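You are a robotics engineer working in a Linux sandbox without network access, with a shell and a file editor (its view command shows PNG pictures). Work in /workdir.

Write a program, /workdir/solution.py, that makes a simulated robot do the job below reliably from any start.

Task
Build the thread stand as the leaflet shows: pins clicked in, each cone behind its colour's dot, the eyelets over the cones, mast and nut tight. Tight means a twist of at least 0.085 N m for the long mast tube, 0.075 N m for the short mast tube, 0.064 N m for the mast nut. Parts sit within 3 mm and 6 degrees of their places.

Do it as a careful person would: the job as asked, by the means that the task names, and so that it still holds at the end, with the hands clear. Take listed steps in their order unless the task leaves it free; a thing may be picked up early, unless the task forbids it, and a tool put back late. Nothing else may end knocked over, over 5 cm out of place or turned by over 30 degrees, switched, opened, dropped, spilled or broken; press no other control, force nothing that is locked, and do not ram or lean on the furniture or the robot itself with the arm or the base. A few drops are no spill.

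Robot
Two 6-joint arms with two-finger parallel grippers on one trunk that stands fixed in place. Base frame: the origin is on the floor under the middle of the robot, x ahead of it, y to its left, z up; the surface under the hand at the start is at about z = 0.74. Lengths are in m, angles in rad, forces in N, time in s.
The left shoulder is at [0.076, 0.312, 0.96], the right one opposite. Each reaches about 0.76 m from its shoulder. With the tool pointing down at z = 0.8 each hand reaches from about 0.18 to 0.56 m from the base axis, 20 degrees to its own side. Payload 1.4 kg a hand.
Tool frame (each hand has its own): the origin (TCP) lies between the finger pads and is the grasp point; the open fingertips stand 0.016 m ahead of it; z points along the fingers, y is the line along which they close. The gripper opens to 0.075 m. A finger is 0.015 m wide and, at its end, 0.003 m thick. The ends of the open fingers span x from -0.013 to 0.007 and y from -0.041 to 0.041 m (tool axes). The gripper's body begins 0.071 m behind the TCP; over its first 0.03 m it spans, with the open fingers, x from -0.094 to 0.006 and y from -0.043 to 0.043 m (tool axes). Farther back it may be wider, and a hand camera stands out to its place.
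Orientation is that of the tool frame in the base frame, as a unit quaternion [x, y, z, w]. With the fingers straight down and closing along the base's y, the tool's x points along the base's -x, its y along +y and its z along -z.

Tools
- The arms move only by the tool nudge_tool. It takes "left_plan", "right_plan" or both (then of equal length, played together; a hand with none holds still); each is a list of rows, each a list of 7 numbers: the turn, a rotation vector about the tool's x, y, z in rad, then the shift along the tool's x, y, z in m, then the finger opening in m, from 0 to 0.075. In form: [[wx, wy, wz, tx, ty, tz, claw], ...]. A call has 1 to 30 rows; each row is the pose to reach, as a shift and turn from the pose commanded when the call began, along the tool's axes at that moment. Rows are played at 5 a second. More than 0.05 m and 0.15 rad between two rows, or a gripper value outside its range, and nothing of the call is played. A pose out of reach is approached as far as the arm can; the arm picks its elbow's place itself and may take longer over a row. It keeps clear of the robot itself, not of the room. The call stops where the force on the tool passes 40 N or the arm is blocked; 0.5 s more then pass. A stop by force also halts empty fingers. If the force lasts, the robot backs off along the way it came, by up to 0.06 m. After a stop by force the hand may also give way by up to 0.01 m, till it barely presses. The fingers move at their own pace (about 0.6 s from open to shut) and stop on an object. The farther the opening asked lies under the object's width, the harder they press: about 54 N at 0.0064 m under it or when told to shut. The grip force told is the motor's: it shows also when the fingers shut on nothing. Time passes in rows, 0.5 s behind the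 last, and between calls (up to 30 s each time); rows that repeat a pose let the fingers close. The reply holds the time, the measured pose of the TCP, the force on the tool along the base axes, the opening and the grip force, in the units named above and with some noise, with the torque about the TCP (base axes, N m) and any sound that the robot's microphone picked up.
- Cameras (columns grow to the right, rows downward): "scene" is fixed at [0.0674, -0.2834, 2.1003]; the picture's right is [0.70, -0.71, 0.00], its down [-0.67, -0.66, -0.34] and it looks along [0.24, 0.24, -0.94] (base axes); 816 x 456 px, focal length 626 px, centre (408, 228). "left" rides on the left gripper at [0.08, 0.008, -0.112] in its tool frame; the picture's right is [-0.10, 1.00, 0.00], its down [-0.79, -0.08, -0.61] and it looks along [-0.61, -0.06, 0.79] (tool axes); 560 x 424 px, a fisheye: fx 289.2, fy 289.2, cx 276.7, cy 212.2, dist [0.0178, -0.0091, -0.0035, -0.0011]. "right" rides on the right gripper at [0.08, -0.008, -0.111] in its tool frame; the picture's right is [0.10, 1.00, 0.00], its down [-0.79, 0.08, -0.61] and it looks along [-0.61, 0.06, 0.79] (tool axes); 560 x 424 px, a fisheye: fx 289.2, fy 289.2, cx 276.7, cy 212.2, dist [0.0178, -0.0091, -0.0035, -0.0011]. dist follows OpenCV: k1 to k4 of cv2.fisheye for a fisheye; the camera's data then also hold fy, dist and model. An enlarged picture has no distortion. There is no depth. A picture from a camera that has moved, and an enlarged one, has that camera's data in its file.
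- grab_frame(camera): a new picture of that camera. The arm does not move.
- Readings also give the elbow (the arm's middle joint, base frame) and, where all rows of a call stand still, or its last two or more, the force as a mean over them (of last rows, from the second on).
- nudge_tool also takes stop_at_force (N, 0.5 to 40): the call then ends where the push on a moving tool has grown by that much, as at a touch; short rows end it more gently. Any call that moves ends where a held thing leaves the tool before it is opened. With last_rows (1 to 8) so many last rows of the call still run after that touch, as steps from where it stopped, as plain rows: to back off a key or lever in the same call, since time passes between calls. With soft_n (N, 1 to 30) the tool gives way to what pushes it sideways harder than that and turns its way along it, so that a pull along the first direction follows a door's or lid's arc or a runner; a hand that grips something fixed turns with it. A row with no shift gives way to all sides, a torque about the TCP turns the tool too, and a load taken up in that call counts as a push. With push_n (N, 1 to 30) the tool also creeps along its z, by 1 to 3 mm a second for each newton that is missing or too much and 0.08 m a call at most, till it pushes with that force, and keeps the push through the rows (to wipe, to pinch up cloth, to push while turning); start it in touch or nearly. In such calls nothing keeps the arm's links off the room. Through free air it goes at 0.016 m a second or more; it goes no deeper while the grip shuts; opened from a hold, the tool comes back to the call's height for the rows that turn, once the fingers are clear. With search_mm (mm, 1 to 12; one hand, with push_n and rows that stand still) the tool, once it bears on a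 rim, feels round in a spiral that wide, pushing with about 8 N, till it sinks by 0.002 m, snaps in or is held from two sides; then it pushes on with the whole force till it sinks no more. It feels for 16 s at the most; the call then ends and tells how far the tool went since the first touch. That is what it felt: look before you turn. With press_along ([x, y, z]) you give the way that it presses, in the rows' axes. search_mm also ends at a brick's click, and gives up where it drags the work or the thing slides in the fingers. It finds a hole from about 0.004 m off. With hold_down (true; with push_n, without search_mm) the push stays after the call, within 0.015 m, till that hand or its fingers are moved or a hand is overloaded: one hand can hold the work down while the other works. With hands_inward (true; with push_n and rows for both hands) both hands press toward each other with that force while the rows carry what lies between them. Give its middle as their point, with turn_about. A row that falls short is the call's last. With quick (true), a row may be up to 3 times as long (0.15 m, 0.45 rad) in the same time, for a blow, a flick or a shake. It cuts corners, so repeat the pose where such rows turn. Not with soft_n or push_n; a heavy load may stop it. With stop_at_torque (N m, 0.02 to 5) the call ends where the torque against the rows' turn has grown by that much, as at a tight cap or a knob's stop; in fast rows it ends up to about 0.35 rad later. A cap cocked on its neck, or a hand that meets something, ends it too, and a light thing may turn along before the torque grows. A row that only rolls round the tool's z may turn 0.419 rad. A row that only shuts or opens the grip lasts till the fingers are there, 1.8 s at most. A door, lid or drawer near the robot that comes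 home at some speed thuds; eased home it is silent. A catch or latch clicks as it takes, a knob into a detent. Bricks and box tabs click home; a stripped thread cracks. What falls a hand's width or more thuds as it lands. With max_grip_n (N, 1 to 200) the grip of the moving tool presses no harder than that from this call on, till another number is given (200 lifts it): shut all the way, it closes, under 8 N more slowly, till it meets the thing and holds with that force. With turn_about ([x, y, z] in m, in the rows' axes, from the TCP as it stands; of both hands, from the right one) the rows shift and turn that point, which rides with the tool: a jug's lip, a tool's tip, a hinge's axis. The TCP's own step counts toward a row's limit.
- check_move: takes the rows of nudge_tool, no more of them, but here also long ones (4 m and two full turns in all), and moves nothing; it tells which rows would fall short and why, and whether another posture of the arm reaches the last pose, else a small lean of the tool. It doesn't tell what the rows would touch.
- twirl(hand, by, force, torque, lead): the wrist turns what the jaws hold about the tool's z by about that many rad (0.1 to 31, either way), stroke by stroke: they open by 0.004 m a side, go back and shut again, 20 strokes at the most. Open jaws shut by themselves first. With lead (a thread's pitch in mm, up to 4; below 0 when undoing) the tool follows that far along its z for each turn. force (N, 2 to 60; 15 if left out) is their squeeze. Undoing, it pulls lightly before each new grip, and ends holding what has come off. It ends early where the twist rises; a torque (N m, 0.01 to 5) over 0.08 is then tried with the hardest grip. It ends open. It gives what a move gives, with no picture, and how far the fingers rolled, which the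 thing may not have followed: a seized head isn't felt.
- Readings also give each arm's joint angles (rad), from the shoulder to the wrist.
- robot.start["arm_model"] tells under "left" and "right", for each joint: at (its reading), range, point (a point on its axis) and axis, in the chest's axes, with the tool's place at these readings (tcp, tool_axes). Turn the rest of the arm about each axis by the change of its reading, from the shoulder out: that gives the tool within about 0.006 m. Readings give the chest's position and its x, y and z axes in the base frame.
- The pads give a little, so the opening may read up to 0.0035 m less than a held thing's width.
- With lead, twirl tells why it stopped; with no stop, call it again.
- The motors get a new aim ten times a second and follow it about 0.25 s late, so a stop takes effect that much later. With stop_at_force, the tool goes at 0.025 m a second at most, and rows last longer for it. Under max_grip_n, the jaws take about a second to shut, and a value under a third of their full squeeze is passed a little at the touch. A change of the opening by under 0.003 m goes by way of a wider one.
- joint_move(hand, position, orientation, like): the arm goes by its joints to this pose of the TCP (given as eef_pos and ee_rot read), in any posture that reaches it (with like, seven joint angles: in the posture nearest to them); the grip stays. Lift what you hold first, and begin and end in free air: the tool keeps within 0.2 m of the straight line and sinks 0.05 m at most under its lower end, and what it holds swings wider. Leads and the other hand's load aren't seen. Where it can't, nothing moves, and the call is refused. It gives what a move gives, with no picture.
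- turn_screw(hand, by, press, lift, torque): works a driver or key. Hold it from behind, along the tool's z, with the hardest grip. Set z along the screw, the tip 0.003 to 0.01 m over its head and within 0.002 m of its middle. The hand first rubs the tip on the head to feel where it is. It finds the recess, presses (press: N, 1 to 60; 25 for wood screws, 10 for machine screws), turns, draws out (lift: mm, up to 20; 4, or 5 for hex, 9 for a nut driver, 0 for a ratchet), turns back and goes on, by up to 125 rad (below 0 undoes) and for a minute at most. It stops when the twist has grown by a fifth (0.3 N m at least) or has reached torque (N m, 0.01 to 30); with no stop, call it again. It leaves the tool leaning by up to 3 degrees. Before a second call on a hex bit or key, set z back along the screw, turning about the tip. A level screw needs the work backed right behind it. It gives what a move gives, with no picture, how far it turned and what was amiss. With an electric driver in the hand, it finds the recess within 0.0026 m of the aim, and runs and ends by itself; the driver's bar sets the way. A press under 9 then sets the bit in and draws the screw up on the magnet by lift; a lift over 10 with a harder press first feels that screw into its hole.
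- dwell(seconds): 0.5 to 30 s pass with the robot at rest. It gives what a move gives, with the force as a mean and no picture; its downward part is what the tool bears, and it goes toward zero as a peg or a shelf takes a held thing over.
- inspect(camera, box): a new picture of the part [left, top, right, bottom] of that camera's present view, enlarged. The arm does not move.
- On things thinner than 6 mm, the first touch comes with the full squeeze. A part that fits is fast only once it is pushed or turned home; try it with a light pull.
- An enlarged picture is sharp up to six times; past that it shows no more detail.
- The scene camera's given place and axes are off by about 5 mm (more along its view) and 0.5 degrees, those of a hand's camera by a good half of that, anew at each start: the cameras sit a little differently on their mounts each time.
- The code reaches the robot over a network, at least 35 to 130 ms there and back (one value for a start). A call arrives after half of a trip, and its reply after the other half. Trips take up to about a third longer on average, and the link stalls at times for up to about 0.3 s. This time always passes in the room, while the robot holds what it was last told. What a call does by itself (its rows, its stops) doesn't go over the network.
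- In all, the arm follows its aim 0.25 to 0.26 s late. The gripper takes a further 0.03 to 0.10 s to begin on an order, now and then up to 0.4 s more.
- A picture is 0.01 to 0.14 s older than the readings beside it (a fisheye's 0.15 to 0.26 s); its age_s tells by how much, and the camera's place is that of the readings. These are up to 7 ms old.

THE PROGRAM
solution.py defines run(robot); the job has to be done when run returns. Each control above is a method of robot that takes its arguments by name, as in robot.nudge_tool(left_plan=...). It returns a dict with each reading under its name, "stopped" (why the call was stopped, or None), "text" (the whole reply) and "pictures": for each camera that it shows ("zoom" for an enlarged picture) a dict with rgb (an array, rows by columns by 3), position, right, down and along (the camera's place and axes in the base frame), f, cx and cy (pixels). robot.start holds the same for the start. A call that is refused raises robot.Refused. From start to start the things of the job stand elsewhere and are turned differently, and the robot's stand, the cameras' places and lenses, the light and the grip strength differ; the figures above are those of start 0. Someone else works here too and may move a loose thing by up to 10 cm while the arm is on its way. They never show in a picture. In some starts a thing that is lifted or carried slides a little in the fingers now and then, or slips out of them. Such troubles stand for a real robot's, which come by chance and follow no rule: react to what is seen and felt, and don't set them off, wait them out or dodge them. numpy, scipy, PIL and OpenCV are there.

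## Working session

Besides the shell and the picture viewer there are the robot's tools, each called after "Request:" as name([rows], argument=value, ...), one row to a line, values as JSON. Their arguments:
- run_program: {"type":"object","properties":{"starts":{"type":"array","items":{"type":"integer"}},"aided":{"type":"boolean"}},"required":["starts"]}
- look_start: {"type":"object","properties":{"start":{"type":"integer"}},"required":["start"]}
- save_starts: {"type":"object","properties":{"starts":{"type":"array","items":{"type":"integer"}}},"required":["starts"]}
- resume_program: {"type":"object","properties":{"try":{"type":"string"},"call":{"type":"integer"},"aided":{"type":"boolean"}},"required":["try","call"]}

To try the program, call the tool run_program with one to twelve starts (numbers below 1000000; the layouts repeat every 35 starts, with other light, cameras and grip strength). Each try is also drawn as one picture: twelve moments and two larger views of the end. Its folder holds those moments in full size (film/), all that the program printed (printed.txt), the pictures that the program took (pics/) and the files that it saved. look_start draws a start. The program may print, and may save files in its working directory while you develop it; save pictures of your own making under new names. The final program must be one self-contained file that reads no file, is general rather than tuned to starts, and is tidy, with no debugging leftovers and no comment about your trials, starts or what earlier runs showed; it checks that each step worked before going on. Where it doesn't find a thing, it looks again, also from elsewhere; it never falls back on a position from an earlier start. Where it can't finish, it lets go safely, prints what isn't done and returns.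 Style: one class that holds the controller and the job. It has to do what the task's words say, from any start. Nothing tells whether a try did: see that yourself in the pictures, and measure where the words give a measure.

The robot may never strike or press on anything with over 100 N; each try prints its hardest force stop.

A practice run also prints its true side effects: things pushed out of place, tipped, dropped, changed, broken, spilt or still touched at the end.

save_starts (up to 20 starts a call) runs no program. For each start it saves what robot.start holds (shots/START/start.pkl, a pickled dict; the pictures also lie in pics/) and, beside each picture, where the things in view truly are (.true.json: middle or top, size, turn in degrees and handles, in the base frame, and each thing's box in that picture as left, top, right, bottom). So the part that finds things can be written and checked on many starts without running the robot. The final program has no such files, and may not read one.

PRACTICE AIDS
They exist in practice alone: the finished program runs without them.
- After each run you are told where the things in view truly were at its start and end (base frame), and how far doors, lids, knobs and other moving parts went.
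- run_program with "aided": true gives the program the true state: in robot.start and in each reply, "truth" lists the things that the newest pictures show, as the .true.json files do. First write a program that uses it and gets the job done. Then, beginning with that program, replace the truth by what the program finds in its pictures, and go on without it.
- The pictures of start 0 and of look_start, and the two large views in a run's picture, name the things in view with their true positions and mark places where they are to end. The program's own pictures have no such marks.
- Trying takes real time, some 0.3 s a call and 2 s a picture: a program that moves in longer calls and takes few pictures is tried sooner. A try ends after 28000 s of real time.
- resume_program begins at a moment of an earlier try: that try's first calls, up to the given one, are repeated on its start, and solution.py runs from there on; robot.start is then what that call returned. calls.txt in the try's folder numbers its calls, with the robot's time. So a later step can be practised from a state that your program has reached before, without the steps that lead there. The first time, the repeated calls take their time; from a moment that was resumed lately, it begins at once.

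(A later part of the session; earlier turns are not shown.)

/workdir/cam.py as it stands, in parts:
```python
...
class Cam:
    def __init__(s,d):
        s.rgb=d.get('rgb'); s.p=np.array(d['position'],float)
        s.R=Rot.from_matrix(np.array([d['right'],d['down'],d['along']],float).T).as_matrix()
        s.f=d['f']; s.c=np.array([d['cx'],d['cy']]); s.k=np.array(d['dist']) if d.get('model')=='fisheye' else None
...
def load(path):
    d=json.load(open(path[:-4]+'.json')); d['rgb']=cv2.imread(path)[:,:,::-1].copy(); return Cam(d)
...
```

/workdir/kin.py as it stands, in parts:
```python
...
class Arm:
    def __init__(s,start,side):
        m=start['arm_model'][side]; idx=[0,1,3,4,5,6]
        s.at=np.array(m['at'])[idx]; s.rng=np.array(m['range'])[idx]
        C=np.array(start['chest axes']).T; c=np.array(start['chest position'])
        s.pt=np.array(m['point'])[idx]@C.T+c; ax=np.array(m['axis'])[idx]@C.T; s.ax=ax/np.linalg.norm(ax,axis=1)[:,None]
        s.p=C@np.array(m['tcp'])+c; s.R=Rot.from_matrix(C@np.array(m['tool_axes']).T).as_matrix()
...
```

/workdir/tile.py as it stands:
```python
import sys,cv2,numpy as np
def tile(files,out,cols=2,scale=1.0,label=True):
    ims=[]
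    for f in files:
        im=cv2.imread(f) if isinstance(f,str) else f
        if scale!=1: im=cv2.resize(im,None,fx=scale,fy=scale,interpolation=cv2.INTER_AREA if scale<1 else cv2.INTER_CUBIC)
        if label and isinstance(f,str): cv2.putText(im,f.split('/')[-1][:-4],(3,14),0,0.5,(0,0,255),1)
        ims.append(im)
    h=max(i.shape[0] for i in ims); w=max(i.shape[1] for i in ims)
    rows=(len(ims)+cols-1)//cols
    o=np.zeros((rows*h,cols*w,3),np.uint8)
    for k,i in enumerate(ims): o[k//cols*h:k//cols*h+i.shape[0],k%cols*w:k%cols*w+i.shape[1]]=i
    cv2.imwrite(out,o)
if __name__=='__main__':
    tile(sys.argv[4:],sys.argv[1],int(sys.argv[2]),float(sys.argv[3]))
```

```bash
mkdir -p /workdir/src; cd /workdir
cat > src/a_geom.py <<'E'
"""Builds the thread stand with two soft arms and their hand cameras.

Everything is worked out in the frame of the stand's base plate: the origin is the middle of
the row of holes, on the plate's top; x points away from the dots and z up.
"""
import itertools
from types import SimpleNamespace as Record

import cv2
import numpy as np
from scipy.optimize import least_squares
from scipy.spatial.transform import Rotation

SIDES = ('left', 'right')
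OTHER = {'left': 'right', 'right': 'left'}
UP = np.array([0.0, 0.0, 1.0])
DEG = np.pi / 180
OPEN = 0.075


# ---------------------------------------------------------------- poses

def unit(v):
    v = np.asarray(v, float)
    return v / (np.linalg.norm(v, axis=-1, keepdims=True) + 1e-12)


def spin(vector):
    return Rotation.from_rotvec(vector).as_matrix()


def spin_of(matrix):
    return Rotation.from_matrix(matrix).as_rotvec()


def about(axis, angle):
    """Rotation matrices about coordinate axis 0, 1 or 2, for any array of angles."""
    angle = np.asarray(angle, float)
    i, j = (axis + 1) % 3, (axis + 2) % 3
    out = np.zeros(angle.shape + (3, 3))
    out[..., axis, axis] = 1
    out[..., i, i] = out[..., j, j] = np.cos(angle)
    out[..., j, i] = np.sin(angle)
    out[..., i, j] = -out[..., j, i]
    return out


def pose(place=(0, 0, 0), turn=np.eye(3)):
    place, turn = np.asarray(place, float), np.asarray(turn, float)
    out = np.zeros(np.broadcast_shapes(place.shape[:-1], turn.shape[:-2]) + (4, 4))
    out[..., :3, :3], out[..., :3, 3], out[..., 3, 3] = turn, place, 1
    return out


def inverse(frame):
    turn = np.swapaxes(frame[..., :3, :3], -1, -2)
    return pose(-(turn @ frame[..., :3, 3:])[..., 0], turn)


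def carry(frame, points):
    """Points given in a frame (or in a stack of frames), in that frame's parent."""
    points = np.asarray(points, float)
    if points.ndim == 1:
        return frame[..., :3, :3] @ points + frame[..., :3, 3]
    return points @ np.swapaxes(frame[..., :3, :3], -1, -2) + frame[..., None, :3, 3]


def shifted(frame, by):
    return pose(frame[..., :3, 3] + by, frame[..., :3, :3])


def swung(frame, centre, angle):
    """A frame turned about the vertical through a point."""
    turn = about(2, angle)
    return pose(centre - turn @ centre, turn) @ frame


def leaning(heading, lean):
    """Tool orientation: fingers down, then leaned toward a heading; they close level."""
    return about(2, heading) @ about(1, np.pi - np.asarray(lean))


def apart(a, b):
    """Distance and angle between two poses."""
    return (np.linalg.norm(a[..., :3, 3] - b[..., :3, 3], axis=-1),
            np.linalg.norm(spin_of(np.swapaxes(a[..., :3, :3], -1, -2) @ b[..., :3, :3]), axis=-1))


def between(a, b, shares):
    shares = np.asarray(shares, float)[:, None]
    turn = spin_of(b[:3, :3] @ a[:3, :3].T)
    return pose(a[:3, 3] + shares * (b[:3, 3] - a[:3, 3]), spin(shares * turn) @ a[:3, :3])


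# ---------------------------------------------------------------- the arm's links

def links_of(start, side):
    """Link lengths and joint limits, from the arm model put into its zero posture."""
    model, joints = start['arm_model'][side], [0, 1, 3, 4, 5, 6]
    at, limits, points, axes = (np.array(model[k], float)[joints] for k in ('at', 'range', 'point', 'axis'))
    zero = np.array([0, 0, 0, 0, np.pi / 2, 0])
    frame, where, ways = pose(start['chest position'], np.array(start['chest axes']).T), [], []
    for point, axis, angle in zip(points, unit(axes), zero - at):
        where.append(carry(frame, point))
        ways.append(frame[:3, :3] @ axis)
        turn = spin(axis * angle)
        frame = frame @ pose(point - turn @ point, turn)
    signs = np.sign([way[k] for way, k in zip(ways, (2, 1, 1, 1, 0, 2))])
    wrist = np.array([where[5][0], where[5][1], where[4][2]])
    flat = np.array([1, 0, 1])
    return Record(foot=np.array([*where[0][:2], where[1][2]]), shoulder=where[1][0] - where[0][0],
                  upper=(where[2] - where[1]) * flat, fore=(where[3] - where[2]) * flat,
                  neck=(wrist - where[3]) * flat, hand=carry(frame, model['tcp']) - wrist,
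                  limits=np.sort((limits - zero[:, None]) * signs[:, None], axis=1))


def forward(links, q, joints=False):
    """Tool poses for joint angles; with joints, also shoulder, elbow and both wrist points."""
    q = np.asarray(q, float)
    plane, pitch = about(2, q[..., 0]), np.cumsum(q[..., 1:4], axis=-1)
    chain = [links.foot + plane[..., 0] * links.shoulder]
    for k, link in enumerate((links.upper, links.fore, links.neck)):
        turn = plane @ about(1, pitch[..., k])
        chain.append(chain[-1] + turn @ link)
    turn = turn @ about(0, q[..., 4]) @ about(2, q[..., 5])
    tool = pose(chain[-1] + turn @ links.hand, turn)
    return (tool, np.stack(chain, axis=-2)) if joints else tool


def backward(links, tool):
    """Joint angles for tool poses, and the room left to the nearest limit (negative: out of reach)."""
    wrist = tool[..., :3, 3] - tool[..., :3, :3] @ links.hand - links.foot
    heading = np.arctan2(wrist[..., 1], wrist[..., 0])
    local = about(2, -heading) @ tool[..., :3, :3]
    pitch = np.arctan2(local[..., 0, 2], local[..., 2, 2]) % (2 * np.pi)
    wag = np.arcsin(np.clip(-local[..., 1, 2], -1, 1))
    roll = np.arctan2(local[..., 1, 0], local[..., 1, 1])
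    neck = about(1, pitch) @ links.neck
    out = np.hypot(wrist[..., 0], wrist[..., 1]) - links.shoulder - neck[..., 0]
    rise = wrist[..., 2] - neck[..., 2]
    a, b, span = np.linalg.norm(links.upper), np.linalg.norm(links.fore), np.hypot(out, rise)
    bend = np.arccos(np.clip((span ** 2 - a * a - b * b) / (2 * a * b), -1, 1))
    lift = np.arctan2(out, rise) - np.arctan2(b * np.sin(bend), a + b * np.cos(bend))
    upper, fore = (np.arctan2(link[0], link[2]) for link in (links.upper, links.fore))
    shoulder, elbow = lift - upper, bend - fore + upper
    q = np.stack([heading, shoulder, elbow, pitch - shoulder - elbow, wag, roll], axis=-1)
    room = np.minimum(q - links.limits[:, 0], links.limits[:, 1] - q).min(axis=-1)
    room = np.minimum(room, np.where(span < a + b, bend - 0.25, -0.25 + 5 * (a + b - span)))
    return q, np.minimum(room, 3 * (np.hypot(wrist[..., 0], wrist[..., 1]) - 0.1))


# ---------------------------------------------------------------- cameras

def to_pixels(view, local):
    """Pixels of points given in the camera's own axes."""
    if view.bend is None:
        return local[..., :2] / np.maximum(local[..., 2:], 1e-4) * view.f + view.centre
    off = np.hypot(local[..., 0], local[..., 1]) + 1e-12
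    angle = np.minimum(np.arctan2(off, local[..., 2]), 1.45)
    return local[..., :2] * (angle * np.polyval(view.bend, angle ** 2) / off * view.f)[..., None] + view.centre


def project(view, points):
    return to_pixels(view, (np.asarray(points) - view.pose[:3, 3]) @ view.pose[:3, :3])


def local_rays(view, pixels):
    flat = (np.asarray(pixels, float) - view.centre) / view.f
    if view.bend is None:
        return unit(np.concatenate([flat, np.ones_like(flat[..., :1])], axis=-1))
    off = angle = np.linalg.norm(flat, axis=-1, keepdims=True) + 1e-12
    for _ in range(6):
        angle = off / np.polyval(view.bend, angle ** 2)
    return np.concatenate([flat * np.sin(angle) / off, np.cos(angle)], axis=-1)


def rays(view, pixels):
    return local_rays(view, pixels) @ view.pose[:3, :3].T


def on_level(view, pixels, height):
    way = rays(view, pixels)
    return view.pose[:3, 3] + way * (height - view.pose[2, 3]) / np.minimum(way[..., 2:], -1e-3)


def in_picture(view, pixels, margin=3):
    size = np.array(view.rgb.shape[1::-1])
    inside = ((pixels > margin) & (pixels < size - 1 - margin)).all(axis=-1)
    return inside if view.bend is None else inside & (np.linalg.norm(pixels - view.centre, axis=-1) < view.f - margin)


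def sample(image, pixels):
    """An image's values at a two-dimensional array of pixels."""
    pixels = np.asarray(pixels, np.float32)
    return cv2.remap(image, pixels[..., 0], pixels[..., 1], cv2.INTER_LINEAR, borderMode=cv2.BORDER_REPLICATE)


def view_of(picture):
    axes = np.array([picture['right'], picture['down'], picture['along']], float).T
    bend = np.r_[np.asarray(picture['dist'])[::-1], 1] if picture.get('model') == 'fisheye' else None
    return Record(rgb=np.asarray(picture['rgb'], np.float32), f=float(picture['f']), bend=bend,
                  centre=np.array([picture['cx'], picture['cy']], float),
                  told=pose(picture['position'], Rotation.from_matrix(axes).as_matrix()))
E
cat > e5.py <<'E'
import sys; sys.path.insert(0,'src')
from a_geom import *
import pickle
np.set_printoptions(precision=4,suppress=True,linewidth=200)
for s in [0,1,7,22]:
    st=pickle.load(open(f'shots/{s}/start.pkl','rb'))
    for h in SIDES:
        L=links_of(st,h)
        T=pose(st[h+'_eef_pos'],Rotation.from_quat(st[h+'_ee_rot']).as_matrix())
        q,room=backward(L,T)
        m=st['arm_model'][h]; Tm=pose(st['chest position'],np.array(st['chest axes']).T)@pose(m['tcp'],Rotation.from_matrix(np.array(m['tool_axes']).T).as_matrix())
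        M=inverse(Tm)@view_of(st['pictures'][h]).told
        print(s,h,L.foot,round(L.shoulder,4),L.upper,L.fore,L.neck,L.hand,q,st[h+'_joint angles'],apart(forward(L,q),T)[0].round(6))
        print('    mount',M[:3,3],spin_of(M[:3,:3]),{k:st['pictures'][h][k] for k in ['f','fy','cx','cy','dist']},st['pictures'][h]['rgb'].shape)
print(L.limits)
print({(tuple(pickle.load(open(f'shots/{s}/start.pkl','rb'))['pictures']['left'][k] for k in ['f','cx','cy'])) for s in range(35)})
E
python3 e5.py
```

```text
0 left [0.0599 0.2999 0.9598] 0.02 [0.0001 0.     0.264 ] [-0.06  -0.     0.245] [0.    0.    0.074] [0.0439 0.     0.1663] [ 0.6268  0.0749  1.5662  1.4947 -0.0081  0.6209] [-0.627, 0.075, 0.0, 1.567, 1.494, 1.578, -0.623] 0.0
    mount [ 0.0801  0.0079 -0.1112] [-0.496  -0.5465  1.6028] {'f': 289.2, 'fy': 289.2, 'cx': 276.7, 'cy': 212.2, 'dist': array([ 0.0178, -0.0091, -0.0035, -0.0011])} (424, 560, 3)
0 right [ 0.0599 -0.3001  0.9598] 0.02 [ 0.     -0.      0.2641] [-0.06   0.     0.245] [-0.     0.     0.074] [ 0.044  -0.0001  0.1663] [ 0.6041  0.3857  1.3953  1.356  -0.0066  0.5982] [0.604, 0.386, 0.0, 1.398, 1.354, 1.566, 0.599] 0.0
    mount [ 0.0801 -0.0077 -0.1115] [-0.5335 -0.4825  1.4165] {'f': 289.2, 'fy': 289.2, 'cx': 276.7, 'cy': 212.2, 'dist': array([ 0.0178, -0.0091, -0.0035, -0.0011])} (424, 560, 3)
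1 left [0.0599 0.3    0.9598] 0.02 [-0.0001  0.      0.264 ] [-0.06    0.      0.2451] [-0.    -0.     0.074] [0.044  0.0001 0.1664] [-0.1949  0.1139  1.7387  1.2867  0.0016 -0.1909] [0.195, 0.113, 0.0, 1.738, 1.286, 1.571, 0.19] 0.0
    mount [ 0.08    0.0079 -0.1112] [-0.4957 -0.5471  1.6013] {'f': 289.2, 'fy': 289.2, 'cx': 276.7, 'cy': 212.2, 'dist': array([ 0.0178, -0.0091, -0.0035, -0.0011])} (424, 560, 3)
1 right [ 0.0601 -0.3     0.9598] 0.02 [ 0.0001 -0.      0.264 ] [-0.06   -0.      0.2449] [-0.    -0.     0.074] [0.044  0.0001 0.1662] [-0.3596  0.0988  1.7634  1.2848  0.0084 -0.3556] [-0.361, 0.098, 0.0, 1.765, 1.283, 1.578, -0.356] 0.0
    mount [ 0.08   -0.008  -0.1116] [-0.5326 -0.4833  1.4152] {'f': 289.2, 'fy': 289.2, 'cx': 276.7, 'cy': 212.2, 'dist': array([ 0.0178, -0.0091, -0.0035, -0.0011])} (424, 560, 3)
7 left [0.06   0.3001 0.96  ] 0.0201 [-0.0001  0.      0.264 ] [-0.06   -0.      0.2451] [0.0001 0.     0.0741] [0.0439 0.     0.1663] [0.3094 0.0289 1.6222 1.4973 0.0083 0.3035] [-0.309, 0.03, 0.0, 1.621, 1.496, 1.562, -0.304] 0.0
    mount [ 0.0803  0.0076 -0.1108] [-0.4971 -0.547   1.6023] {'f': 289.2, 'fy': 289.2, 'cx': 276.7, 'cy': 212.2, 'dist': array([ 0.0178, -0.0091, -0.0035, -0.0011])} (424, 560, 3)
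7 right [ 0.0602 -0.2999  0.96  ] 0.02 [-0.0001  0.      0.2639] [-0.0601 -0.      0.2451] [ 0.0001 -0.      0.0741] [ 0.044  -0.      0.1662] [ 0.8437  0.4458  1.3108  1.3779 -0.001   0.8377] [0.843, 0.447, 0.0, 1.307, 1.381, 1.569, 0.84] 0.0
    mount [ 0.0803 -0.0078 -0.1115] [-0.5342 -0.4833  1.4163] {'f': 289.2, 'fy': 289.2, 'cx': 276.7, 'cy': 212.2, 'dist': array([ 0.0178, -0.0091, -0.0035, -0.0011])} (424, 560, 3)
22 left [0.0598 0.3    0.96  ] 0.02 [-0.    -0.     0.264] [-0.0599  0.      0.245 ] [-0.     -0.      0.0739] [ 0.0439 -0.      0.1663] [-0.1081  0.1806  1.457   1.5004 -0.0044 -0.102 ] [0.108, 0.18, 0.0, 1.459, 1.501, 1.574, 0.103] 0.0
    mount [ 0.0798  0.008  -0.1109] [-0.4986 -0.5479  1.6012] {'f': 289.2, 'fy': 289.2, 'cx': 276.7, 'cy': 212.2, 'dist': array([ 0.0178, -0.0091, -0.0035, -0.0011])} (424, 560, 3)
22 right [ 0.0598 -0.3     0.96  ] 0.02 [-0.0001 -0.      0.264 ] [-0.06   -0.      0.2451] [0.    0.    0.074] [ 0.044  -0.      0.1663] [-0.2917  0.1101  1.7529  1.2802  0.0088 -0.2857] [-0.291, 0.108, 0.0, 1.756, 1.279, 1.58, -0.286] 0.0
    mount [ 0.0797 -0.0082 -0.1113] [-0.5356 -0.4845  1.415 ] {'f': 289.2, 'fy': 289.2, 'cx': 276.7, 'cy': 212.2, 'dist': array([ 0.0178, -0.0091, -0.0035, -0.0011])} (424, 560, 3)
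[[-2.5831  3.0194]
 [-1.5359  2.0595]
 [ 0.0349  3.0543]
 [-1.5359  1.5359]
 [-1.5359  1.5359]
 [-2.0595  2.0595]]
{(289.2, 276.7, 212.2)}
```

```bash
cd /workdir; cat > src/b_marks.py <<'E'


# ---------------------------------------------------------------- the base plate's marks

COLOURS = ('yellow', 'green', 'red', 'blue')
HOLES = np.array([[0.0, 0.065 * k, 0.0] for k in (1.5, 0.5, -0.5, -1.5)])
MARKS = np.vstack([HOLES - [0.036, 0, 0], HOLES])
MARK_KINDS = COLOURS + ('hole',) * 4
MARK_RADII = (0.006,) * 4 + (0.004,) * 4


def colour_name(share):
    """Names a spot by its red, green and blue as shares of the white around it."""
    red, green, blue = share
    if max(share) - min(share) < 0.1:
        return 'hole'
    if red > max(0.7, blue + 0.2) and green > blue + 0.15:
        return 'yellow'
    if red > max(green + 0.1, blue):
        return 'red'
    if blue > max(green, red + 0.1):
        return 'blue'
    return 'green' if green > red else 'hole'


def spots(rgb, size):
    """Spots up to size pixels wide on plain white: middle, colour name, area and roundness."""
    pale = cv2.GaussianBlur(rgb.min(axis=2), (0, 0), 0.6)
    ground = cv2.morphologyEx(pale, cv2.MORPH_CLOSE, np.ones((size, size), np.uint8))
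    count, labels, boxes, _ = cv2.connectedComponentsWithStats(((pale < 0.72 * ground) & (ground > 70)).astype(np.uint8))
    found = []
    for label, (x, y, w, h, area) in enumerate(boxes[1:count], 1):
        rim = 4 + min(w, h) // 5
        if area < max(4, 0.4 * w * h) or min(x, y, pale.shape[1] - x - w, pale.shape[0] - y - h) < rim:
            continue
        window = np.s_[y - rim:y + h + rim, x - rim:x + w + rim]
        inside, patch = labels[window] == label, rgb[window]
        away = cv2.distanceTransform((~inside).astype(np.uint8), cv2.DIST_L2, 3)
        ring = patch[(away > rim / 2 - 0.1) & (away < rim - 0.5)]
        white = np.median(ring, axis=0)
        if white.min() < max(70, 0.7 * white.max()) or np.percentile(ring.min(axis=1), 10) < 0.8 * white.min():
            continue
        dark = 1 - (patch / white).min(axis=2)
        core = inside & (dark >= np.percentile(dark[inside], 50))
        weight = np.clip((dark / np.median(dark[core]) - 0.2) / 0.6, 0, 1) * (away < rim / 2)
        grid = np.mgrid[window][::-1].reshape(2, -1)
        widths = np.linalg.eigvalsh(np.cov(grid, aweights=weight.ravel()))
        found.append(Record(at=grid @ weight.ravel() / weight.sum(), area=weight.sum(),
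                            kind=colour_name(np.median(patch[core] / white, axis=0)),
                            round=np.sqrt(max(widths[0], 0) / widths[1])))
    return found


def plate_in(view, height):
    """The plate's pose in a view's frame, from the pattern of its marks alone; None if not there."""
    found = spots(view.rgb, 41)
    if len(found) < 6:
        return None
    places = on_level(view, np.array([s.at for s in found]), height)[:, :2] @ [1, 1j]
    marks, alike = MARKS[:, :2] @ [1, 1j], np.array([[s.kind == kind for s in found] for kind in MARK_KINDS])
    best, answer = 4.5, None
    for a, b in itertools.combinations(range(4), 2):
        for i, j in itertools.product(np.flatnonzero(alike[a]), np.flatnonzero(alike[b])):
            scale = (places[j] - places[i]) / (marks[b] - marks[a])
            origin = places[i] - scale * marks[a]
            miss = (np.abs((origin + scale * marks)[:, None] - places) + ~alike).min(axis=1)
            score = np.clip(1.2 - miss / 0.012, 0, 1).sum()
            if 0.8 < abs(scale) < 1.25 and score > best:
                best, answer = score, pose([origin.real, origin.imag, height], about(2, np.angle(scale)))
    return answer


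def match_marks(view):
    """Pairs marks with spots where the camera's pose may be off by several degrees."""
    found = spots(view.rgb, 41)
    if len(found) < 5:
        return [], None
    pixels = np.array([s.at for s in found])
    seen, due = rays(view, pixels), unit(MARKS - view.pose[:3, 3])
    alike = np.array([[s.kind == kind for s in found] for kind in MARK_KINDS])
    best, answer = 4.2, ([], None)
    for (a, i), (b, j) in itertools.combinations(np.argwhere(alike & (due @ seen.T > np.cos(0.15))), 2):
        if a == b or i == j:
            continue
        turn = Rotation.align_vectors(due[[a, b]], seen[[i, j]])[0]
        miss = np.linalg.norm(due[:, None] - turn.apply(seen), axis=2) + ~alike
        score = np.clip(1 - miss.min(axis=1) / 0.04, 0, 1).sum()
        if score > best and turn.magnitude() < 0.16:
            hits = np.flatnonzero(miss.min(axis=1) < 0.03)
            best, answer = score, (list(hits), pixels[miss[hits].argmin(axis=1)])
    return answer


def measure_marks(view, wanted):
    """The pixels of those wanted marks that show whole near where they are due."""
    step, half = 0.0004, 40
    grid = np.pad((np.mgrid[:2 * half + 1, :2 * half + 1][::-1].transpose(1, 2, 0) - half) * step, ((0, 0), (0, 0), (0, 1)))
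    hits, pixels = [], []
    for k in wanted:
        sight = MARKS[k] - view.pose[:3, 3]
        size = 2 * MARK_RADII[k] * view.f * -sight[2] / (sight @ sight)
        if size < 2.5 or not in_picture(view, project(view, MARKS[k] + grid[20:61:40, 20:61:40])).all():
            continue
        for spot in spots(sample(view.rgb, project(view, MARKS[k] + grid)), 51):
            off = np.r_[(spot.at - half) * step, 0]
            share = spot.area * step ** 2 / (np.pi * MARK_RADII[k] ** 2)
            if spot.kind == MARK_KINDS[k] and 0.75 < share < 1.4 and spot.round > 0.8 and np.linalg.norm(off) < 0.007:
                hits.append(k)
                pixels.append(project(view, MARKS[k] + off))
    return hits, np.array(pixels)
E
cat > e6.py <<'E'
exec(open('src/a_geom.py').read()+open('src/b_marks.py').read())
import pickle,time,sys
sys.path.insert(0,'.')
views=pickle.load(open('views.pkl','rb'))
from cam import origin
A={0:[],1:[]};rm=[];t0=time.time();n=0;pl=0
for v in views:
    c=v['cam']; w=Record(rgb=c.rgb.astype(np.float32),f=c.f,centre=c.c,bend=None if c.k is None else np.r_[c.k[::-1],1])
    w.pose=pose(c.p,c.R); P=plate_in(w,0.767); pl+=P is not None
    w.pose=pose(c.p-v['O'],c.R)
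    idx,px=match_marks(w)
    if not idx: print('nomatch'); continue
    T0=w.pose
    def res(x,idx,px):
        w.pose=T0@pose(x[:3],spin(x[3:])); return (project(w,MARKS[idx])-px).ravel()
    o=least_squares(res,np.zeros(6),args=(idx,px)); res(o.x,idx,px)
    i2,p2=measure_marks(w,range(8))
    o2=least_squares(res,o.x,args=(i2,p2)) if len(i2)>3 else o
    rm.append((len(idx),len(i2),np.sqrt(np.mean(o.fun**2)),np.sqrt(np.mean(o2.fun**2))))
    step,half=0.0004,40
    grid = np.pad((np.mgrid[:2 * half + 1, :2 * half + 1][::-1].transpose(1, 2, 0) - half) * step, ((0, 0), (0, 0), (0, 1)))
    for k in i2:
        for s in spots(sample(w.rgb,project(w,MARKS[k]+grid)),51): A[k//4].append(np.sqrt(s.area/np.pi)*0.4)
print(len(views),pl,np.mean(rm,0),time.time()-t0,[np.percentile(A[k],[5,50,95]) for k in A])
E
python3 e6.py
```

```text
nomatch
nomatch
nomatch
nomatch
nomatch
nomatch
nomatch
nomatch
nomatch
nomatch
nomatch
nomatch
nomatch
nomatch
nomatch
nomatch
nomatch
nomatch
nomatch
nomatch
nomatch
nomatch
nomatch
nomatch
nomatch
nomatch
nomatch
nomatch
nomatch
nomatch
nomatch
nomatch
nomatch
nomatch
nomatch
138 79 [6.30097087 7.45631068 0.04238568 0.04967296] 28.536622285842896 [array([5.92195616, 6.21303701, 6.44380369]), array([3.7896086 , 3.99809837, 4.24072433])]<string>:248: RuntimeWarning: divide by zero encountered in divide
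<string>:248: RuntimeWarning: invalid value encountered in divide
```

```bash
cd /workdir; sed -i 's|rim = 4 + min(w, h) // 5|rim = 4 + min(w, h) // 9|; s|best, answer = 4.2, (\[\], None)|best, answer = 3.5, ([], None)|; s|dark = 1 - (patch / white).min(axis=2)|dark = np.maximum(1 - (patch / white).min(axis=2), 1e-3)|' src/b_marks.py; python3 e6.py | uniq -c
cat > src/m_class.py <<'E'


# ---------------------------------------------------------------- the controller and the job

class Unfinished(Exception):
    pass


def true_frames(arm, q, fit):
    """Where the tool and the camera truly are at these read joint angles, by a fit of the arm's errors."""
    tool = arm.root @ forward(arm.links, q + joint_errors(arm, q, fit))
    tool[..., :3, 3] += fit[6:9]
    return tool, tool @ pose(fit[9:12]) @ arm.mount @ pose(turn=spin(fit[12:15]))


def joint_errors(arm, q, fit):
    """Fixed offsets, and sag that grows with each pitch joint's lever to the hand's weight."""
    tool, chain = forward(arm.links, q, joints=True)
    lever = (chain[..., 3:, :] + 0.06 * tool[..., None, :3, 2] - chain[..., :3, :])[..., :2]
    errors = np.zeros(np.shape(q)) + fit[:6]
    errors[..., 1:4] += fit[15:18] * (lever[..., 0] * np.cos(q[..., :1]) + lever[..., 1] * np.sin(q[..., :1]))
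    return errors


FIT_SPREAD = np.r_[np.array([1, 1, 1, 3, 2, 2]) * DEG, [0.03] * 3, [0.003] * 3, [0.35 * DEG] * 3, [0.02] * 3]


class ThreadStandBuilder:

    def __init__(self, robot):
        self.robot = robot
        self.reply = robot.start
        self.arms = {}
        for side in SIDES:
            model = robot.start['arm_model'][side]
            chest = pose(robot.start['chest position'], np.array(robot.start['chest axes']).T)
            tool = chest @ pose(model['tcp'], Rotation.from_matrix(np.array(model['tool_axes']).T).as_matrix())
            self.arms[side] = Record(links=links_of(robot.start, side), root=np.eye(4), fit=np.zeros(18), sightings=[],
                                     mount=inverse(tool) @ view_of(robot.start['pictures'][side]).told,
                                     aim=tool, opening=OPEN, held=None)

    # ------------------------------------------------------------ readings

    def call(self, name, **arguments):
        reply = getattr(self.robot, name)(**arguments)
        if 'left_eef_pos' in reply:
            self.reply = reply
        return reply

    def read(self, side):
        return pose(self.reply[side + '_eef_pos'], Rotation.from_quat(self.reply[side + '_ee_rot']).as_matrix())

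    def gap(self, side):
        return self.reply[side + '_finger_gap']

    def to_true(self, side, read):
        arm = self.arms[side]
        return true_frames(arm, backward(arm.links, read)[0], arm.fit)[0]

    def joints_for(self, side, tool):
        """The joint angles to be read where the tool truly has these poses, and the room to their limits."""
        arm = self.arms[side]
        q, room = backward(arm.links, inverse(arm.root) @ shifted(tool, -arm.fit[6:9]))
        q = q - joint_errors(arm, q, arm.fit)
        return q, np.minimum(room, np.minimum(q - arm.links.limits[:, 0], arm.links.limits[:, 1] - q).min(axis=-1))

    def to_read(self, side, tool):
        return forward(self.arms[side].links, self.joints_for(side, tool)[0])

    def tool(self, side):
        return self.to_true(side, self.read(side))

    def aim(self, side):
        return self.to_true(side, self.arms[side].aim)

    # ------------------------------------------------------------ moving

    def play(self, side, poses, opening=None, pace=1.0, **options):
        """Takes the tool through true poses, with one opening or one for each. True if nothing stopped it."""
        arm = self.arms[side]
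        poses = np.reshape(poses, (-1, 4, 4))
        openings = np.broadcast_to(arm.opening if opening is None else opening, len(poses))
        rows, last = [], arm.aim
        for goal, width in zip(self.to_read(side, poses), openings):
            distance, angle = apart(last, goal)
            count = max(1, int(np.ceil(max(distance / 0.049, angle / 0.147) / pace)))
            rows += [(step, width) for step in between(last, goal, np.arange(1, count + 1) / count)]
            last = goal
        while rows:
            steps = inverse(arm.aim) @ np.array([step for step, _ in rows[:30]])
            turns = spin_of(steps[:, :3, :3])
            count = int(np.argmax(np.r_[np.linalg.norm(turns, axis=1), 9] > 2.8))
            plan = np.c_[turns, steps[:, :3, 3], [width for _, width in rows[:30]]][:count]
            reply = self.call('nudge_tool', **{side + '_plan': plan.tolist()}, **options)
            (arm.aim, arm.opening), rows = rows[count - 1], rows[count:]
            if reply['stopped']:
                arm.aim = self.read(side)
                return False
        return True

    def jump(self, side, read):
        self.call('joint_move', hand=side, position=read[:3, 3].tolist(),
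                  orientation=Rotation.from_matrix(read[:3, :3]).as_quat().tolist())
        self.arms[side].aim = read

    # ------------------------------------------------------------ looking

    def place_view(self, view):
        arm = self.arms[view.side]
        view.tool, view.pose = true_frames(arm, view.q, arm.fit)
        return view

    def take(self, side, box=None):
        if box is None:
            view = view_of(self.call('grab_frame', camera=side)['pictures'][side])
        else:
            view = view_of(self.call('inspect', camera=side, box=[int(round(v)) for v in box])['pictures']['zoom'])
        arm = self.arms[side]
        view.side, view.gap = side, self.gap(side)
        view.q = backward(arm.links, view.told @ inverse(arm.mount))[0]
        if box is None:
            arm.lens = view
        return self.place_view(view)

    def zoom(self, side, points, margin=12):
        """An enlarged picture that shows these points."""
        arm = self.arms[side]
        camera = true_frames(arm, backward(arm.links, self.read(side))[0], arm.fit)[1]
        pixels = to_pixels(arm.lens, carry(inverse(camera), np.reshape(points, (-1, 3))))
        size = np.array(arm.lens.rgb.shape[1::-1])
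        low = np.clip(pixels.min(axis=0) - margin, 0, size - 30)
        return self.take(side, [*low, *np.clip(pixels.max(axis=0) + margin, low + 30, size)])

    def add_sighting(self, view, marks, pixels):
        """Fits the arm's errors anew, leaning most on these latest marks."""
        arm = self.arms[view.side]
        arm.sightings.append(Record(q=view.q, points=MARKS[marks], rays=local_rays(view, pixels)))
        self.refit(view.side)
        self.place_view(view)

    def refit(self, side):
        arm = self.arms[side]
        q = np.array([s.q for s in arm.sightings])
        owner = np.concatenate([[k] * len(s.points) for k, s in enumerate(arm.sightings)])
        points, seen = (np.vstack([getattr(s, name) for s in arm.sightings]) for name in ('points', 'rays'))
        spread = np.where(owner == len(q) - 1, 0.0005, 0.002)[:, None]

        def misses(scaled):
            cameras = true_frames(arm, q, scaled * FIT_SPREAD)[1][owner]
            due = unit(np.einsum('nij,ni->nj', cameras[:, :3, :3], points - cameras[:, :3, 3]))
            return np.r_[((due - seen) / spread).ravel(), scaled]

        arm.fit = least_squares(misses, arm.fit / FIT_SPREAD, max_nfev=8).x * FIT_SPREAD
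E
cat > build.sh <<'E'
#!/bin/bash
cd /workdir; cat src/[a-z]_*.py > core.py
E
chmod +x build.sh; ./build.sh
cat > dev.py <<'E'
import pickle,time,sys
import numpy as np
np.set_printoptions(precision=4,suppress=True,linewidth=200)
def logged(cls):
    class Dev(cls):
        def __init__(s,robot):
            s.log=[]; super().__init__(robot)
        def call(s,name,**a):
            r=super().call(name,**a); s.log.append((name,a,{k:v for k,v in r.items() if k!='pictures'})); return r
        def take(s,side,box=None):
            v=super().take(side,box); v.n=len(s.log); s.__dict__.setdefault('shots',[]).append(v); return v
        def dump(s):
            out=[]
            for v in s.__dict__.get('shots',[]):
                d=dict(v.__dict__); d['rgb']=d['rgb'].astype(np.uint8); out.append(d)
            pickle.dump(dict(start=s.robot.start,log=s.log,views=out,arms={k:{a:b for a,b in v.__dict__.items() if a!='lens'} for k,v in s.arms.items()}),open('log.pkl','wb'))
    return Dev
E
cat > solution.py <<'E'
import sys; sys.path.insert(0,'/workdir')
from core import *
from dev import *
def gaze(b,side,cam,target,heading):
    # tool pose with camera at cam, looking toward target on the image column through the centre, target ~20deg above centre
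    d=unit(np.array(target)-cam); dep=np.arcsin(-d[2]); lean=np.pi/2-dep-18*DEG
    R=leaning(np.arctan2(d[1],d[0]),lean)
    return pose(np.array(cam)-R@b.arms[side].mount[:3,3],R)
def run(robot):
    b=logged(ThreadStandBuilder)(robot)
    try:
        for side,sg in (('left',1),('right',-1)): b.jump(side,pose([0.28,0.42*sg,0.99],leaning(0.3*sg,0.2)))
        P=None
        for side,sg in (('left',1),('right',-1)):
            b.jump(side,pose([0.34,0.08*sg,0.99],leaning(-0.3*sg,0.15)))
            v=b.take(side); v.pose=v.told; P=plate_in(v,0.767); print(side,P)
            b.arms[side].root=inverse(P); b.place_view(v); b.add_sighting(v,*match_marks(v))
            for cam in [(-0.2,0.12,0.25),(-0.14,0.0,0.2),(-0.05,0.2,0.25),(-0.22,-0.1,0.2),(-0.1,0.1,0.3),(-0.16,0.2,0.2)]:
                T=gaze(b,side,np.array(cam)*[1,sg,1],[0,0,0],0)
                if b.joints_for(side,T)[1]<0.02: print('skip',cam); continue
                b.play(side,[T,T]); v=b.take(side); i,p=match_marks(v)
                e=np.abs(project(v,MARKS[i])-p).max() if i else None
                if i: b.add_sighting(v,i,p)
                print(cam,len(i),e,np.degrees(b.arms[side].fit[:6]),b.arms[side].fit[6:12]*1000)
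            if side=='left':
                b.play(side,[gaze(b,side,np.array([-0.13,0.2,0.15]),[0.03,0.2,0.05],0)]*2); b.take(side)
                b.zoom(side,[[0.005,0.18,-0.016],[0.005,0.18,0.085]]); b.zoom(side,[[0.075,0.28,-0.016],[0.055,0.252,0.01]],20)
                b.play(side,[gaze(b,side,np.array([-0.2,0.05,0.13]),[-0.1,0.0,0.0],0)]*2); b.take(side)
                b.zoom(side,[[-0.09,0.0,0.0],[-0.14,0.032,0.0]],25); b.zoom(side,[[0.045,0,0],[0.045,0,0.012]],40); b.zoom(side,[[0,0.0325,0]],40)
            else:
                b.play(side,[gaze(b,side,np.array([-0.08,-0.10,0.16]),[0.045,-0.2,0.05],0)]*2); b.take(side)
                b.zoom(side,[[0.045,-0.18,0.08],[0.045,-0.18,0.115]],20); b.zoom(side,[[0.045,-0.25,0.05],[0.045,-0.25,0.09]],20)
                b.zoom(side,[[0.045,-0.18,-0.016],[0.045,-0.18,0.115]]); b.zoom(side,[[-0.055,-0.18,-0.016],[-0.055,-0.18,0.085]],50)
            b.jump(side,pose([0.28,0.42*sg,0.99],leaning(0.3*sg,0.2)))
        # the hands look at each other
        O=-b.arms['left'].root[:3,3]
        R=leaning(-np.pi/2,52*DEG); b.play('left',[pose(np.array([0.30,0.26,1.06])-O-R@b.arms['left'].mount[:3,3],R)]*2)
        for hd,ln,g in [(0,0,0.075),(0,0,0.01),(90,0,0.075),(90,0,0.017),(0,40,0.075)]:
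            T=pose(np.array([0.30,-0.10,0.97])-O,leaning(hd*DEG,ln*DEG))
            b.play('right',[T]*4,g); v=b.zoom('left',carry(T,np.array([[0.12,0,0.03],[-0.12,0,0.03],[0.12,0,-0.26],[-0.12,0,-0.26],[0,0.1,-0.1],[0,-0.1,-0.1]])),2); v.other=b.tool('right'); v.othergap=b.gap('right')
            v=b.zoom('left',carry(T,np.array([[0.05,0,0.03],[-0.06,0,0.03],[0.05,0,-0.09],[-0.06,0,-0.09],[0,0.06,-0.05],[0,-0.06,-0.05]])),2); v.other=b.tool('right'); v.othergap=b.gap('right')
            b.take('right'); b.take('right',[150,130,410,300])
    finally: b.dump()
E
```

```text
      1 138 133 [7.15942029 7.30434783 0.048808   0.04959667] 42.28736329078674 [array([5.71878009, 6.16353011, 6.42936008]), array([3.74005598, 3.95543361, 4.24096587])]
```

Request:
run_program(starts=[4])

```text
start 4: the program ran to its end; ended at 63 s after 73 calls; force stops 0; side effects: none; picture: runs/007_start4/film.png
truly, at the start (base frame, m): cone holder middle [0.227, 0.22, 0.768], turned 98.0 degrees; cone holder middle [0.408, 0.268, 0.768], turned 13.0 degrees; cone holder middle [0.204, 0.017, 0.764], turned 175.0 degrees; cone holder middle [0.301, 0.289, 0.768], turned 20.0 degrees; overlock cone middle [0.35, -0.295, 0.801], turned -90.0 degrees; overlock cone middle [0.265, -0.21, 0.801], turned -90.0 degrees; overlock cone middle [0.265, -0.295, 0.801], turned -90.0 degrees; overlock cone middle [0.35, -0.21, 0.801], turned -90.0 degrees; thread guide arm middle [0.287, -0.03, 0.766], turned -90.0 degrees; spool pin middle [0.41, 0.15, 0.801], turned -90.0 degrees; spool pin middle [0.41, 0.198, 0.801], turned -90.0 degrees; spool pin middle [0.46, 0.174, 0.801], turned -90.0 degrees; spool pin middle [0.46, 0.222, 0.801], turned -90.0 degrees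; long mast tube middle [0.45, -0.21, 0.814], turned -90.0 degrees; short mast tube middle [0.45, -0.28, 0.803], turned -90.0 degrees; mast nut middle [0.467, 0.262, 0.758], turned -172.0 degrees
truly, at the end (base frame, m): cone holder middle [0.227, 0.22, 0.768], turned 98.0 degrees; cone holder middle [0.408, 0.268, 0.768], turned 13.0 degrees; cone holder middle [0.204, 0.017, 0.764], turned 175.0 degrees; cone holder middle [0.301, 0.289, 0.768], turned 20.0 degrees; overlock cone middle [0.35, -0.295, 0.801], turned -90.0 degrees; overlock cone middle [0.265, -0.21, 0.801], turned -90.0 degrees; overlock cone middle [0.265, -0.295, 0.801], turned -90.0 degrees; overlock cone middle [0.35, -0.21, 0.801], turned -90.0 degrees; thread guide arm middle [0.287, -0.03, 0.766], turned -90.0 degrees; spool pin middle [0.41, 0.15, 0.801], turned -90.0 degrees; spool pin middle [0.41, 0.198, 0.801], turned -90.0 degrees; spool pin middle [0.46, 0.174, 0.801], turned -90.0 degrees; spool pin middle [0.46, 0.222, 0.801], turned -90.0 degrees; long mast tube middle [0.45, -0.21, 0.814], turned -90.0 degrees; short mast tube middle [0.45, -0.28, 0.803], turned -90.0 degrees; mast nut middle [0.467, 0.262, 0.758], turned -172.0 degrees
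left [[ 0.9993  0.0362  0.      0.3939]
 [-0.0362  0.9993  0.     -0.0281]
 [ 0.      0.      1.      0.767 ]
 [ 0.      0.      0.      1.    ]]
(-0.2, 0.12, 0.25) 8 4.405479924330052 [-0.8482  0.3486  0.7531 -2.7062 -0.4292 -0.5747] [-6.6176 13.6305 -0.1238  0.6284 -3.3739 -3.3348]
(-0.14, 0.0, 0.2) 8 4.623797309271069 [-1.9695  0.2869  1.0072 -2.8706 -0.8173 -1.2691] [-2.8944 12.9505  1.8645  3.7434  0.98   -4.021 ]
(-0.05, 0.2, 0.25) 8 4.309623852771949 [-2.7377 -0.5898  1.5138 -2.6448 -1.0585 -2.1348] [ 0.2153 13.9398  3.9342  1.2485  1.5    -1.0722]
(-0.22, -0.1, 0.2) 7 3.7683970688020167 [-3.7045 -0.1012 -0.0396 -0.2522 -0.2646 -3.3466] [11.3133 22.3747 -0.1971  2.4841  0.6799  0.289 ]
(-0.1, 0.1, 0.3) 8 1.8928015641023563 [-3.3259 -0.2202  1.1701 -1.6262 -0.3421 -2.9141] [ 8.0667 20.1691  4.0871  1.7792 -0.5535 -0.0238]
(-0.16, 0.2, 0.2) 8 0.9858164515398471 [-3.0953  0.2221  0.6305 -1.7922 -0.3753 -2.5488] [ 5.1176 19.8138  5.6165  0.4562 -1.5676  0.3762]
right [[ 0.9996  0.0275  0.      0.3986]
 [-0.0275  0.9996  0.     -0.0347]
 [ 0.      0.      1.      0.767 ]
 [ 0.      0.      0.      1.    ]]
(-0.2, 0.12, 0.25) 8 2.31812539651159 [-0.6403 -0.5764  0.7271 -1.9071  1.5293 -0.9819] [-14.247    5.9186  -0.4646   4.2446   0.5538  -2.1308]
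(-0.14, 0.0, 0.2) 8 2.34789486003001 [-0.9352 -0.4933  0.7896 -1.6198  1.4634 -1.3539] [-14.5471   7.1798   0.875    3.7752   1.1616  -1.4752]
(-0.05, 0.2, 0.25) 8 2.840456944673349 [-0.2889 -1.0195  1.0955 -1.6005  1.3146 -0.6064] [-12.0024   3.0394   1.9967   2.5887   2.8141   0.5123]
(-0.22, -0.1, 0.2) 8 1.3985149530579406 [ 0.2483 -0.2482  1.1093 -1.3349  1.0192  0.0501] [-6.8998 -0.7352  3.1079  2.3793  2.7402 -1.273 ]
(-0.1, 0.1, 0.3) 8 0.6661790546535826 [ 0.0389 -0.3332  1.0134 -1.395   1.1407 -0.2463] [-10.0944   0.319    0.7082   1.6595   2.6008  -1.6988]
(-0.16, 0.2, 0.2) 8 1.2430911963760067 [-0.1751 -0.7472  1.2983 -1.7358  1.1711 -0.6167] [-12.0165   1.0659   1.8597   1.0698   3.3061  -0.0891]
```

```bash
cd /workdir; sed -i 's/np.array(\[1, 1, 1, 3, 2, 2\]) \* DEG, \[0.03\] \* 3/np.array([8, 1, 1, 3, 2, 2]) * DEG, [0.06] * 3/' src/m_class.py; ./build.sh
cat > an.py <<'E'
import sys; sys.path.insert(0,'/workdir')
from core import *
import core,pickle
from tile import tile
np.set_printoptions(precision=3,suppress=True,linewidth=200)
def loadrun(run):
    D=pickle.load(open(f'/workdir/runs/{run}/log.pkl','rb'))
    b=ThreadStandBuilder(Record(start=D['start']))
    for s in SIDES: b.arms[s].__dict__.update(D['arms'][s])
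    V=[]
    for d in D['views']:
        v=Record(**d); v.rgb=v.rgb.astype(np.float32); V.append(v)
        if v.bend is not None: b.arms[v.side].lens=v
    return b,V,D['log']
def bgr(a): return np.clip(a,0,255).astype(np.uint8)[:,:,::-1].copy()
def sideview(v,origin,ex,ey,xr,yr,res,grid=0.01,gain=1):
    xs=np.arange(xr[0],xr[1],res); ys=np.arange(yr[1],yr[0],-res)
    P=np.array(origin)+xs[None,:,None]*np.array(ex)+ys[:,None,None]*np.array(ey)
    im=bgr(255*(np.maximum(sample(v.rgb,project(v,P)),0)/255)**(1/gain))
    ov=im.copy()
    for k in range(int(np.ceil(xr[0]/grid)),int(xr[1]/grid)+1):
        x=int(round((k*grid-xr[0])/res)); cv2.line(ov,(x,0),(x,len(ys)),(0,255,255) if k else (0,0,255),1); cv2.putText(im,'%d'%round(k*grid*1000),(x+1,10),0,0.33,(255,0,255),1);cv2.putText(ov,'%d'%round(k*grid*1000),(x+1,10),0,0.33,(255,0,255),1)
    for k in range(int(np.ceil(yr[0]/grid)),int(yr[1]/grid)+1):
        y=int(round((yr[1]-k*grid)/res)); cv2.line(ov,(0,y),(len(xs),y),(0,255,255) if k else (0,0,255),1); cv2.putText(im,'%d'%round(k*grid*1000),(1,y-1),0,0.33,(255,0,255),1);cv2.putText(ov,'%d'%round(k*grid*1000),(1,y-1),0,0.33,(255,0,255),1)
    return cv2.addWeighted(im,0.7,ov,0.3,0)
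E
python3 - <<'E'
from an import *
b,V,log=loadrun('007_start4')
for i,v in enumerate(V): print(i,v.side,'z' if v.bend is None else 'f',end='; ')
Z=[v for v in V if v.bend is None]
tile([bgr(v.rgb[::-1,::-1]) for v in Z[:9]],'pics/a.png',3,0.85)
E
```

```text
0 left f; 1 left f; 2 left f; 3 left f; 4 left f; 5 left f; 6 left f; 7 left f; 8 left z; 9 left z; 10 left f; 11 left z; 12 left z; 13 left z; 14 right f; 15 right f; 16 right f; 17 right f; 18 right f; 19 right f; 20 right f; 21 right f; 22 right z; 23 right z; 24 right z; 25 right z; 26 left z; 27 left z; 28 right f; 29 right z; 30 left z; 31 left z; 32 right f; 33 right z; 34 left z; 35 left z; 36 right f; 37 right z; 38 left z; 39 left z; 40 right f; 41 right z; 42 left z; 43 left z; 44 right f; 45 right z; 
```

View /workdir/pics/a.png

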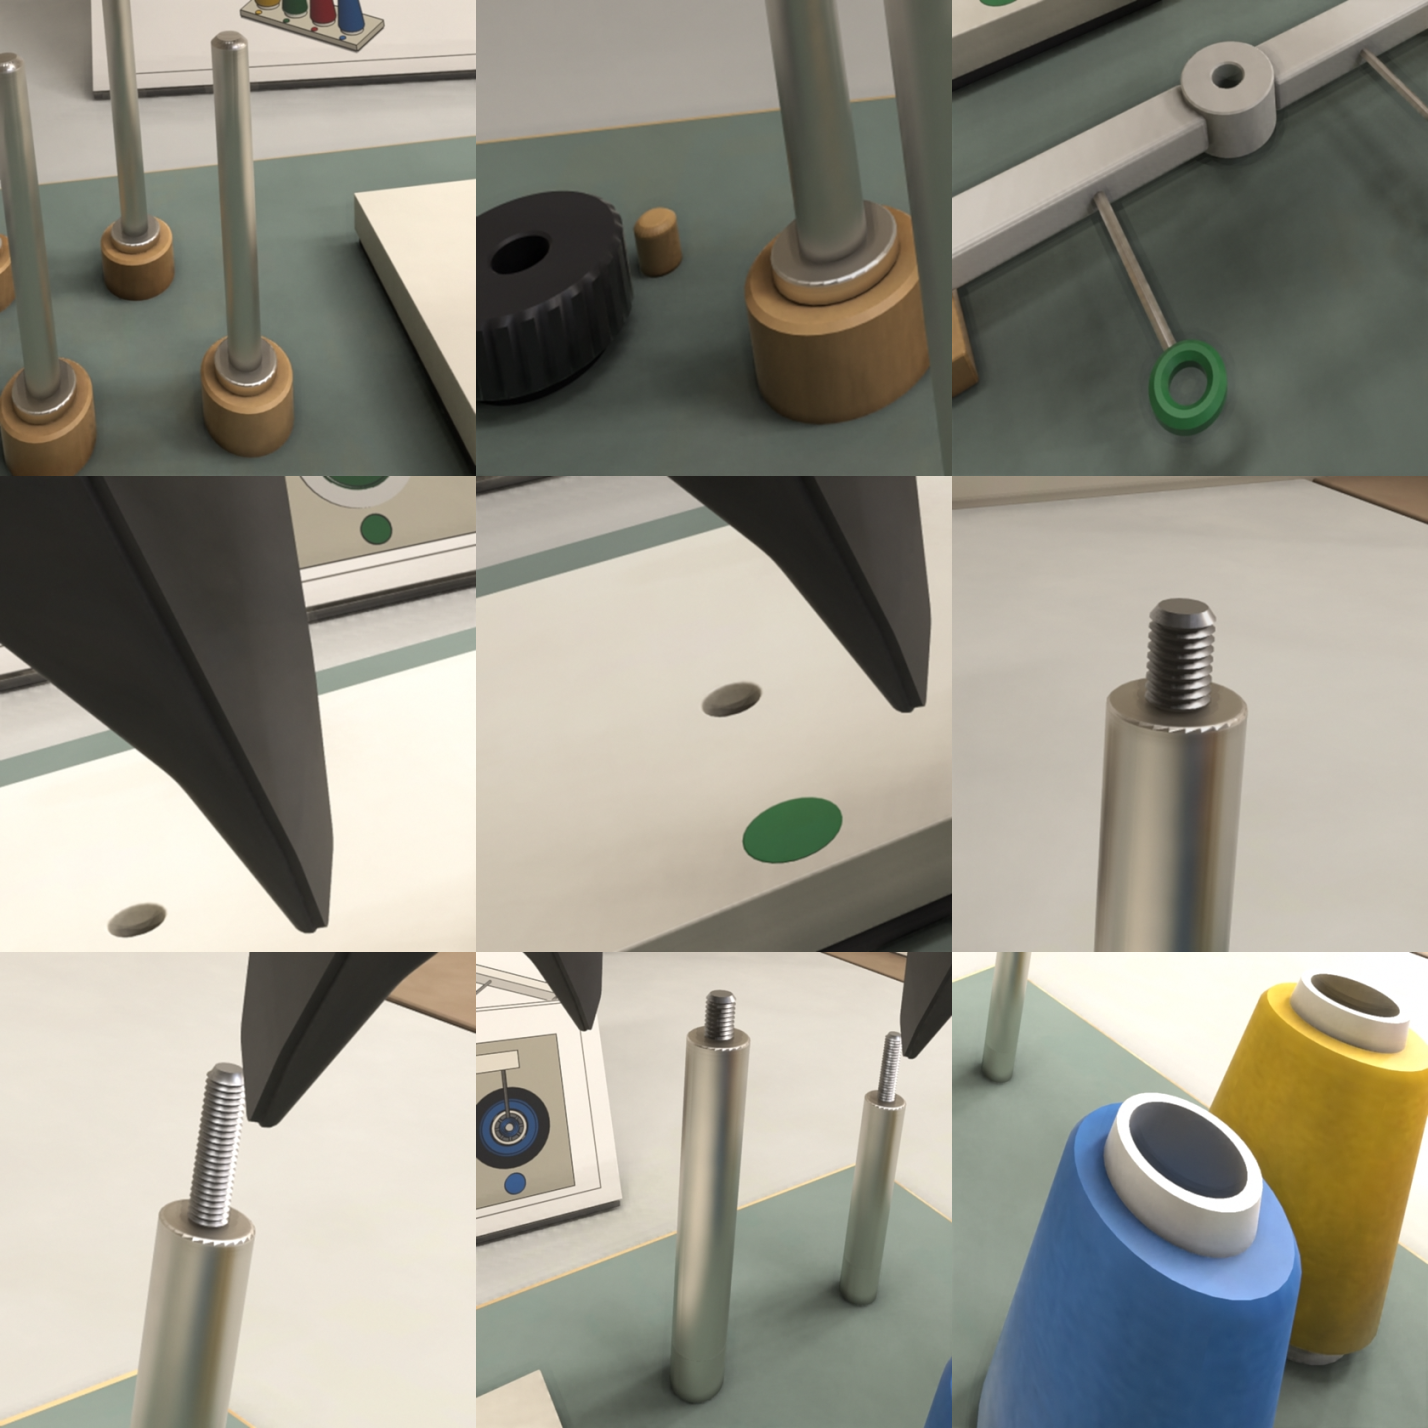

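```bash
cd /workdir; python3 - <<'E'
from an import *
b,V,log=loadrun('007_start4')
for s in SIDES: b.refit(s); b.refit(s); print(np.degrees(b.arms[s].fit[:6]),b.arms[s].fit[6:12]*1000)
def tool_at(v,side):
    r=[l[2] for l in log[:v.n] if 'left_eef_pos' in l[2]][-1]
    return b.to_true(side,pose(r[side+'_eef_pos'],Rotation.from_quat(r[side+'_ee_rot']).as_matrix()))
ims=[]
for i,ax,off in [(30,0,0),(38,1,0),(27,0,0.0375),(35,1,0)]:
    v=b.place_view(V[i]); T=tool_at(v,'right'); print(i,carry(inverse(T),v.pose[:3,3]))
    big=i in(30,38)
    ims.append(sideview(v,T[:3,3]+off*T[:3,1],T[:3,ax],-T[:3,2],(-0.14,0.14) if big else ((-0.11,0.03) if ax==0 else (-0.07,0.07)),(-0.03,0.27) if big else (-0.025,0.125),0.0004 if big else 0.0002,0.02 if big else 0.01,2))
tile(ims,'pics/a.png',2)
E
```

```text
[-3.199  0.171  0.685 -1.785 -0.388 -2.639] [ 5.727 20.2    5.534  0.362 -1.475  0.37 ]
[-0.187 -0.742  1.294 -1.736  1.17  -0.627] [-12.077   1.119   1.868   1.083   3.31   -0.083]
30 [ 0.002  0.364 -0.09 ]
38 [-0.364  0.005 -0.091]
27 [ 0.002  0.364 -0.09 ]
35 [-0.363  0.006 -0.092]
```

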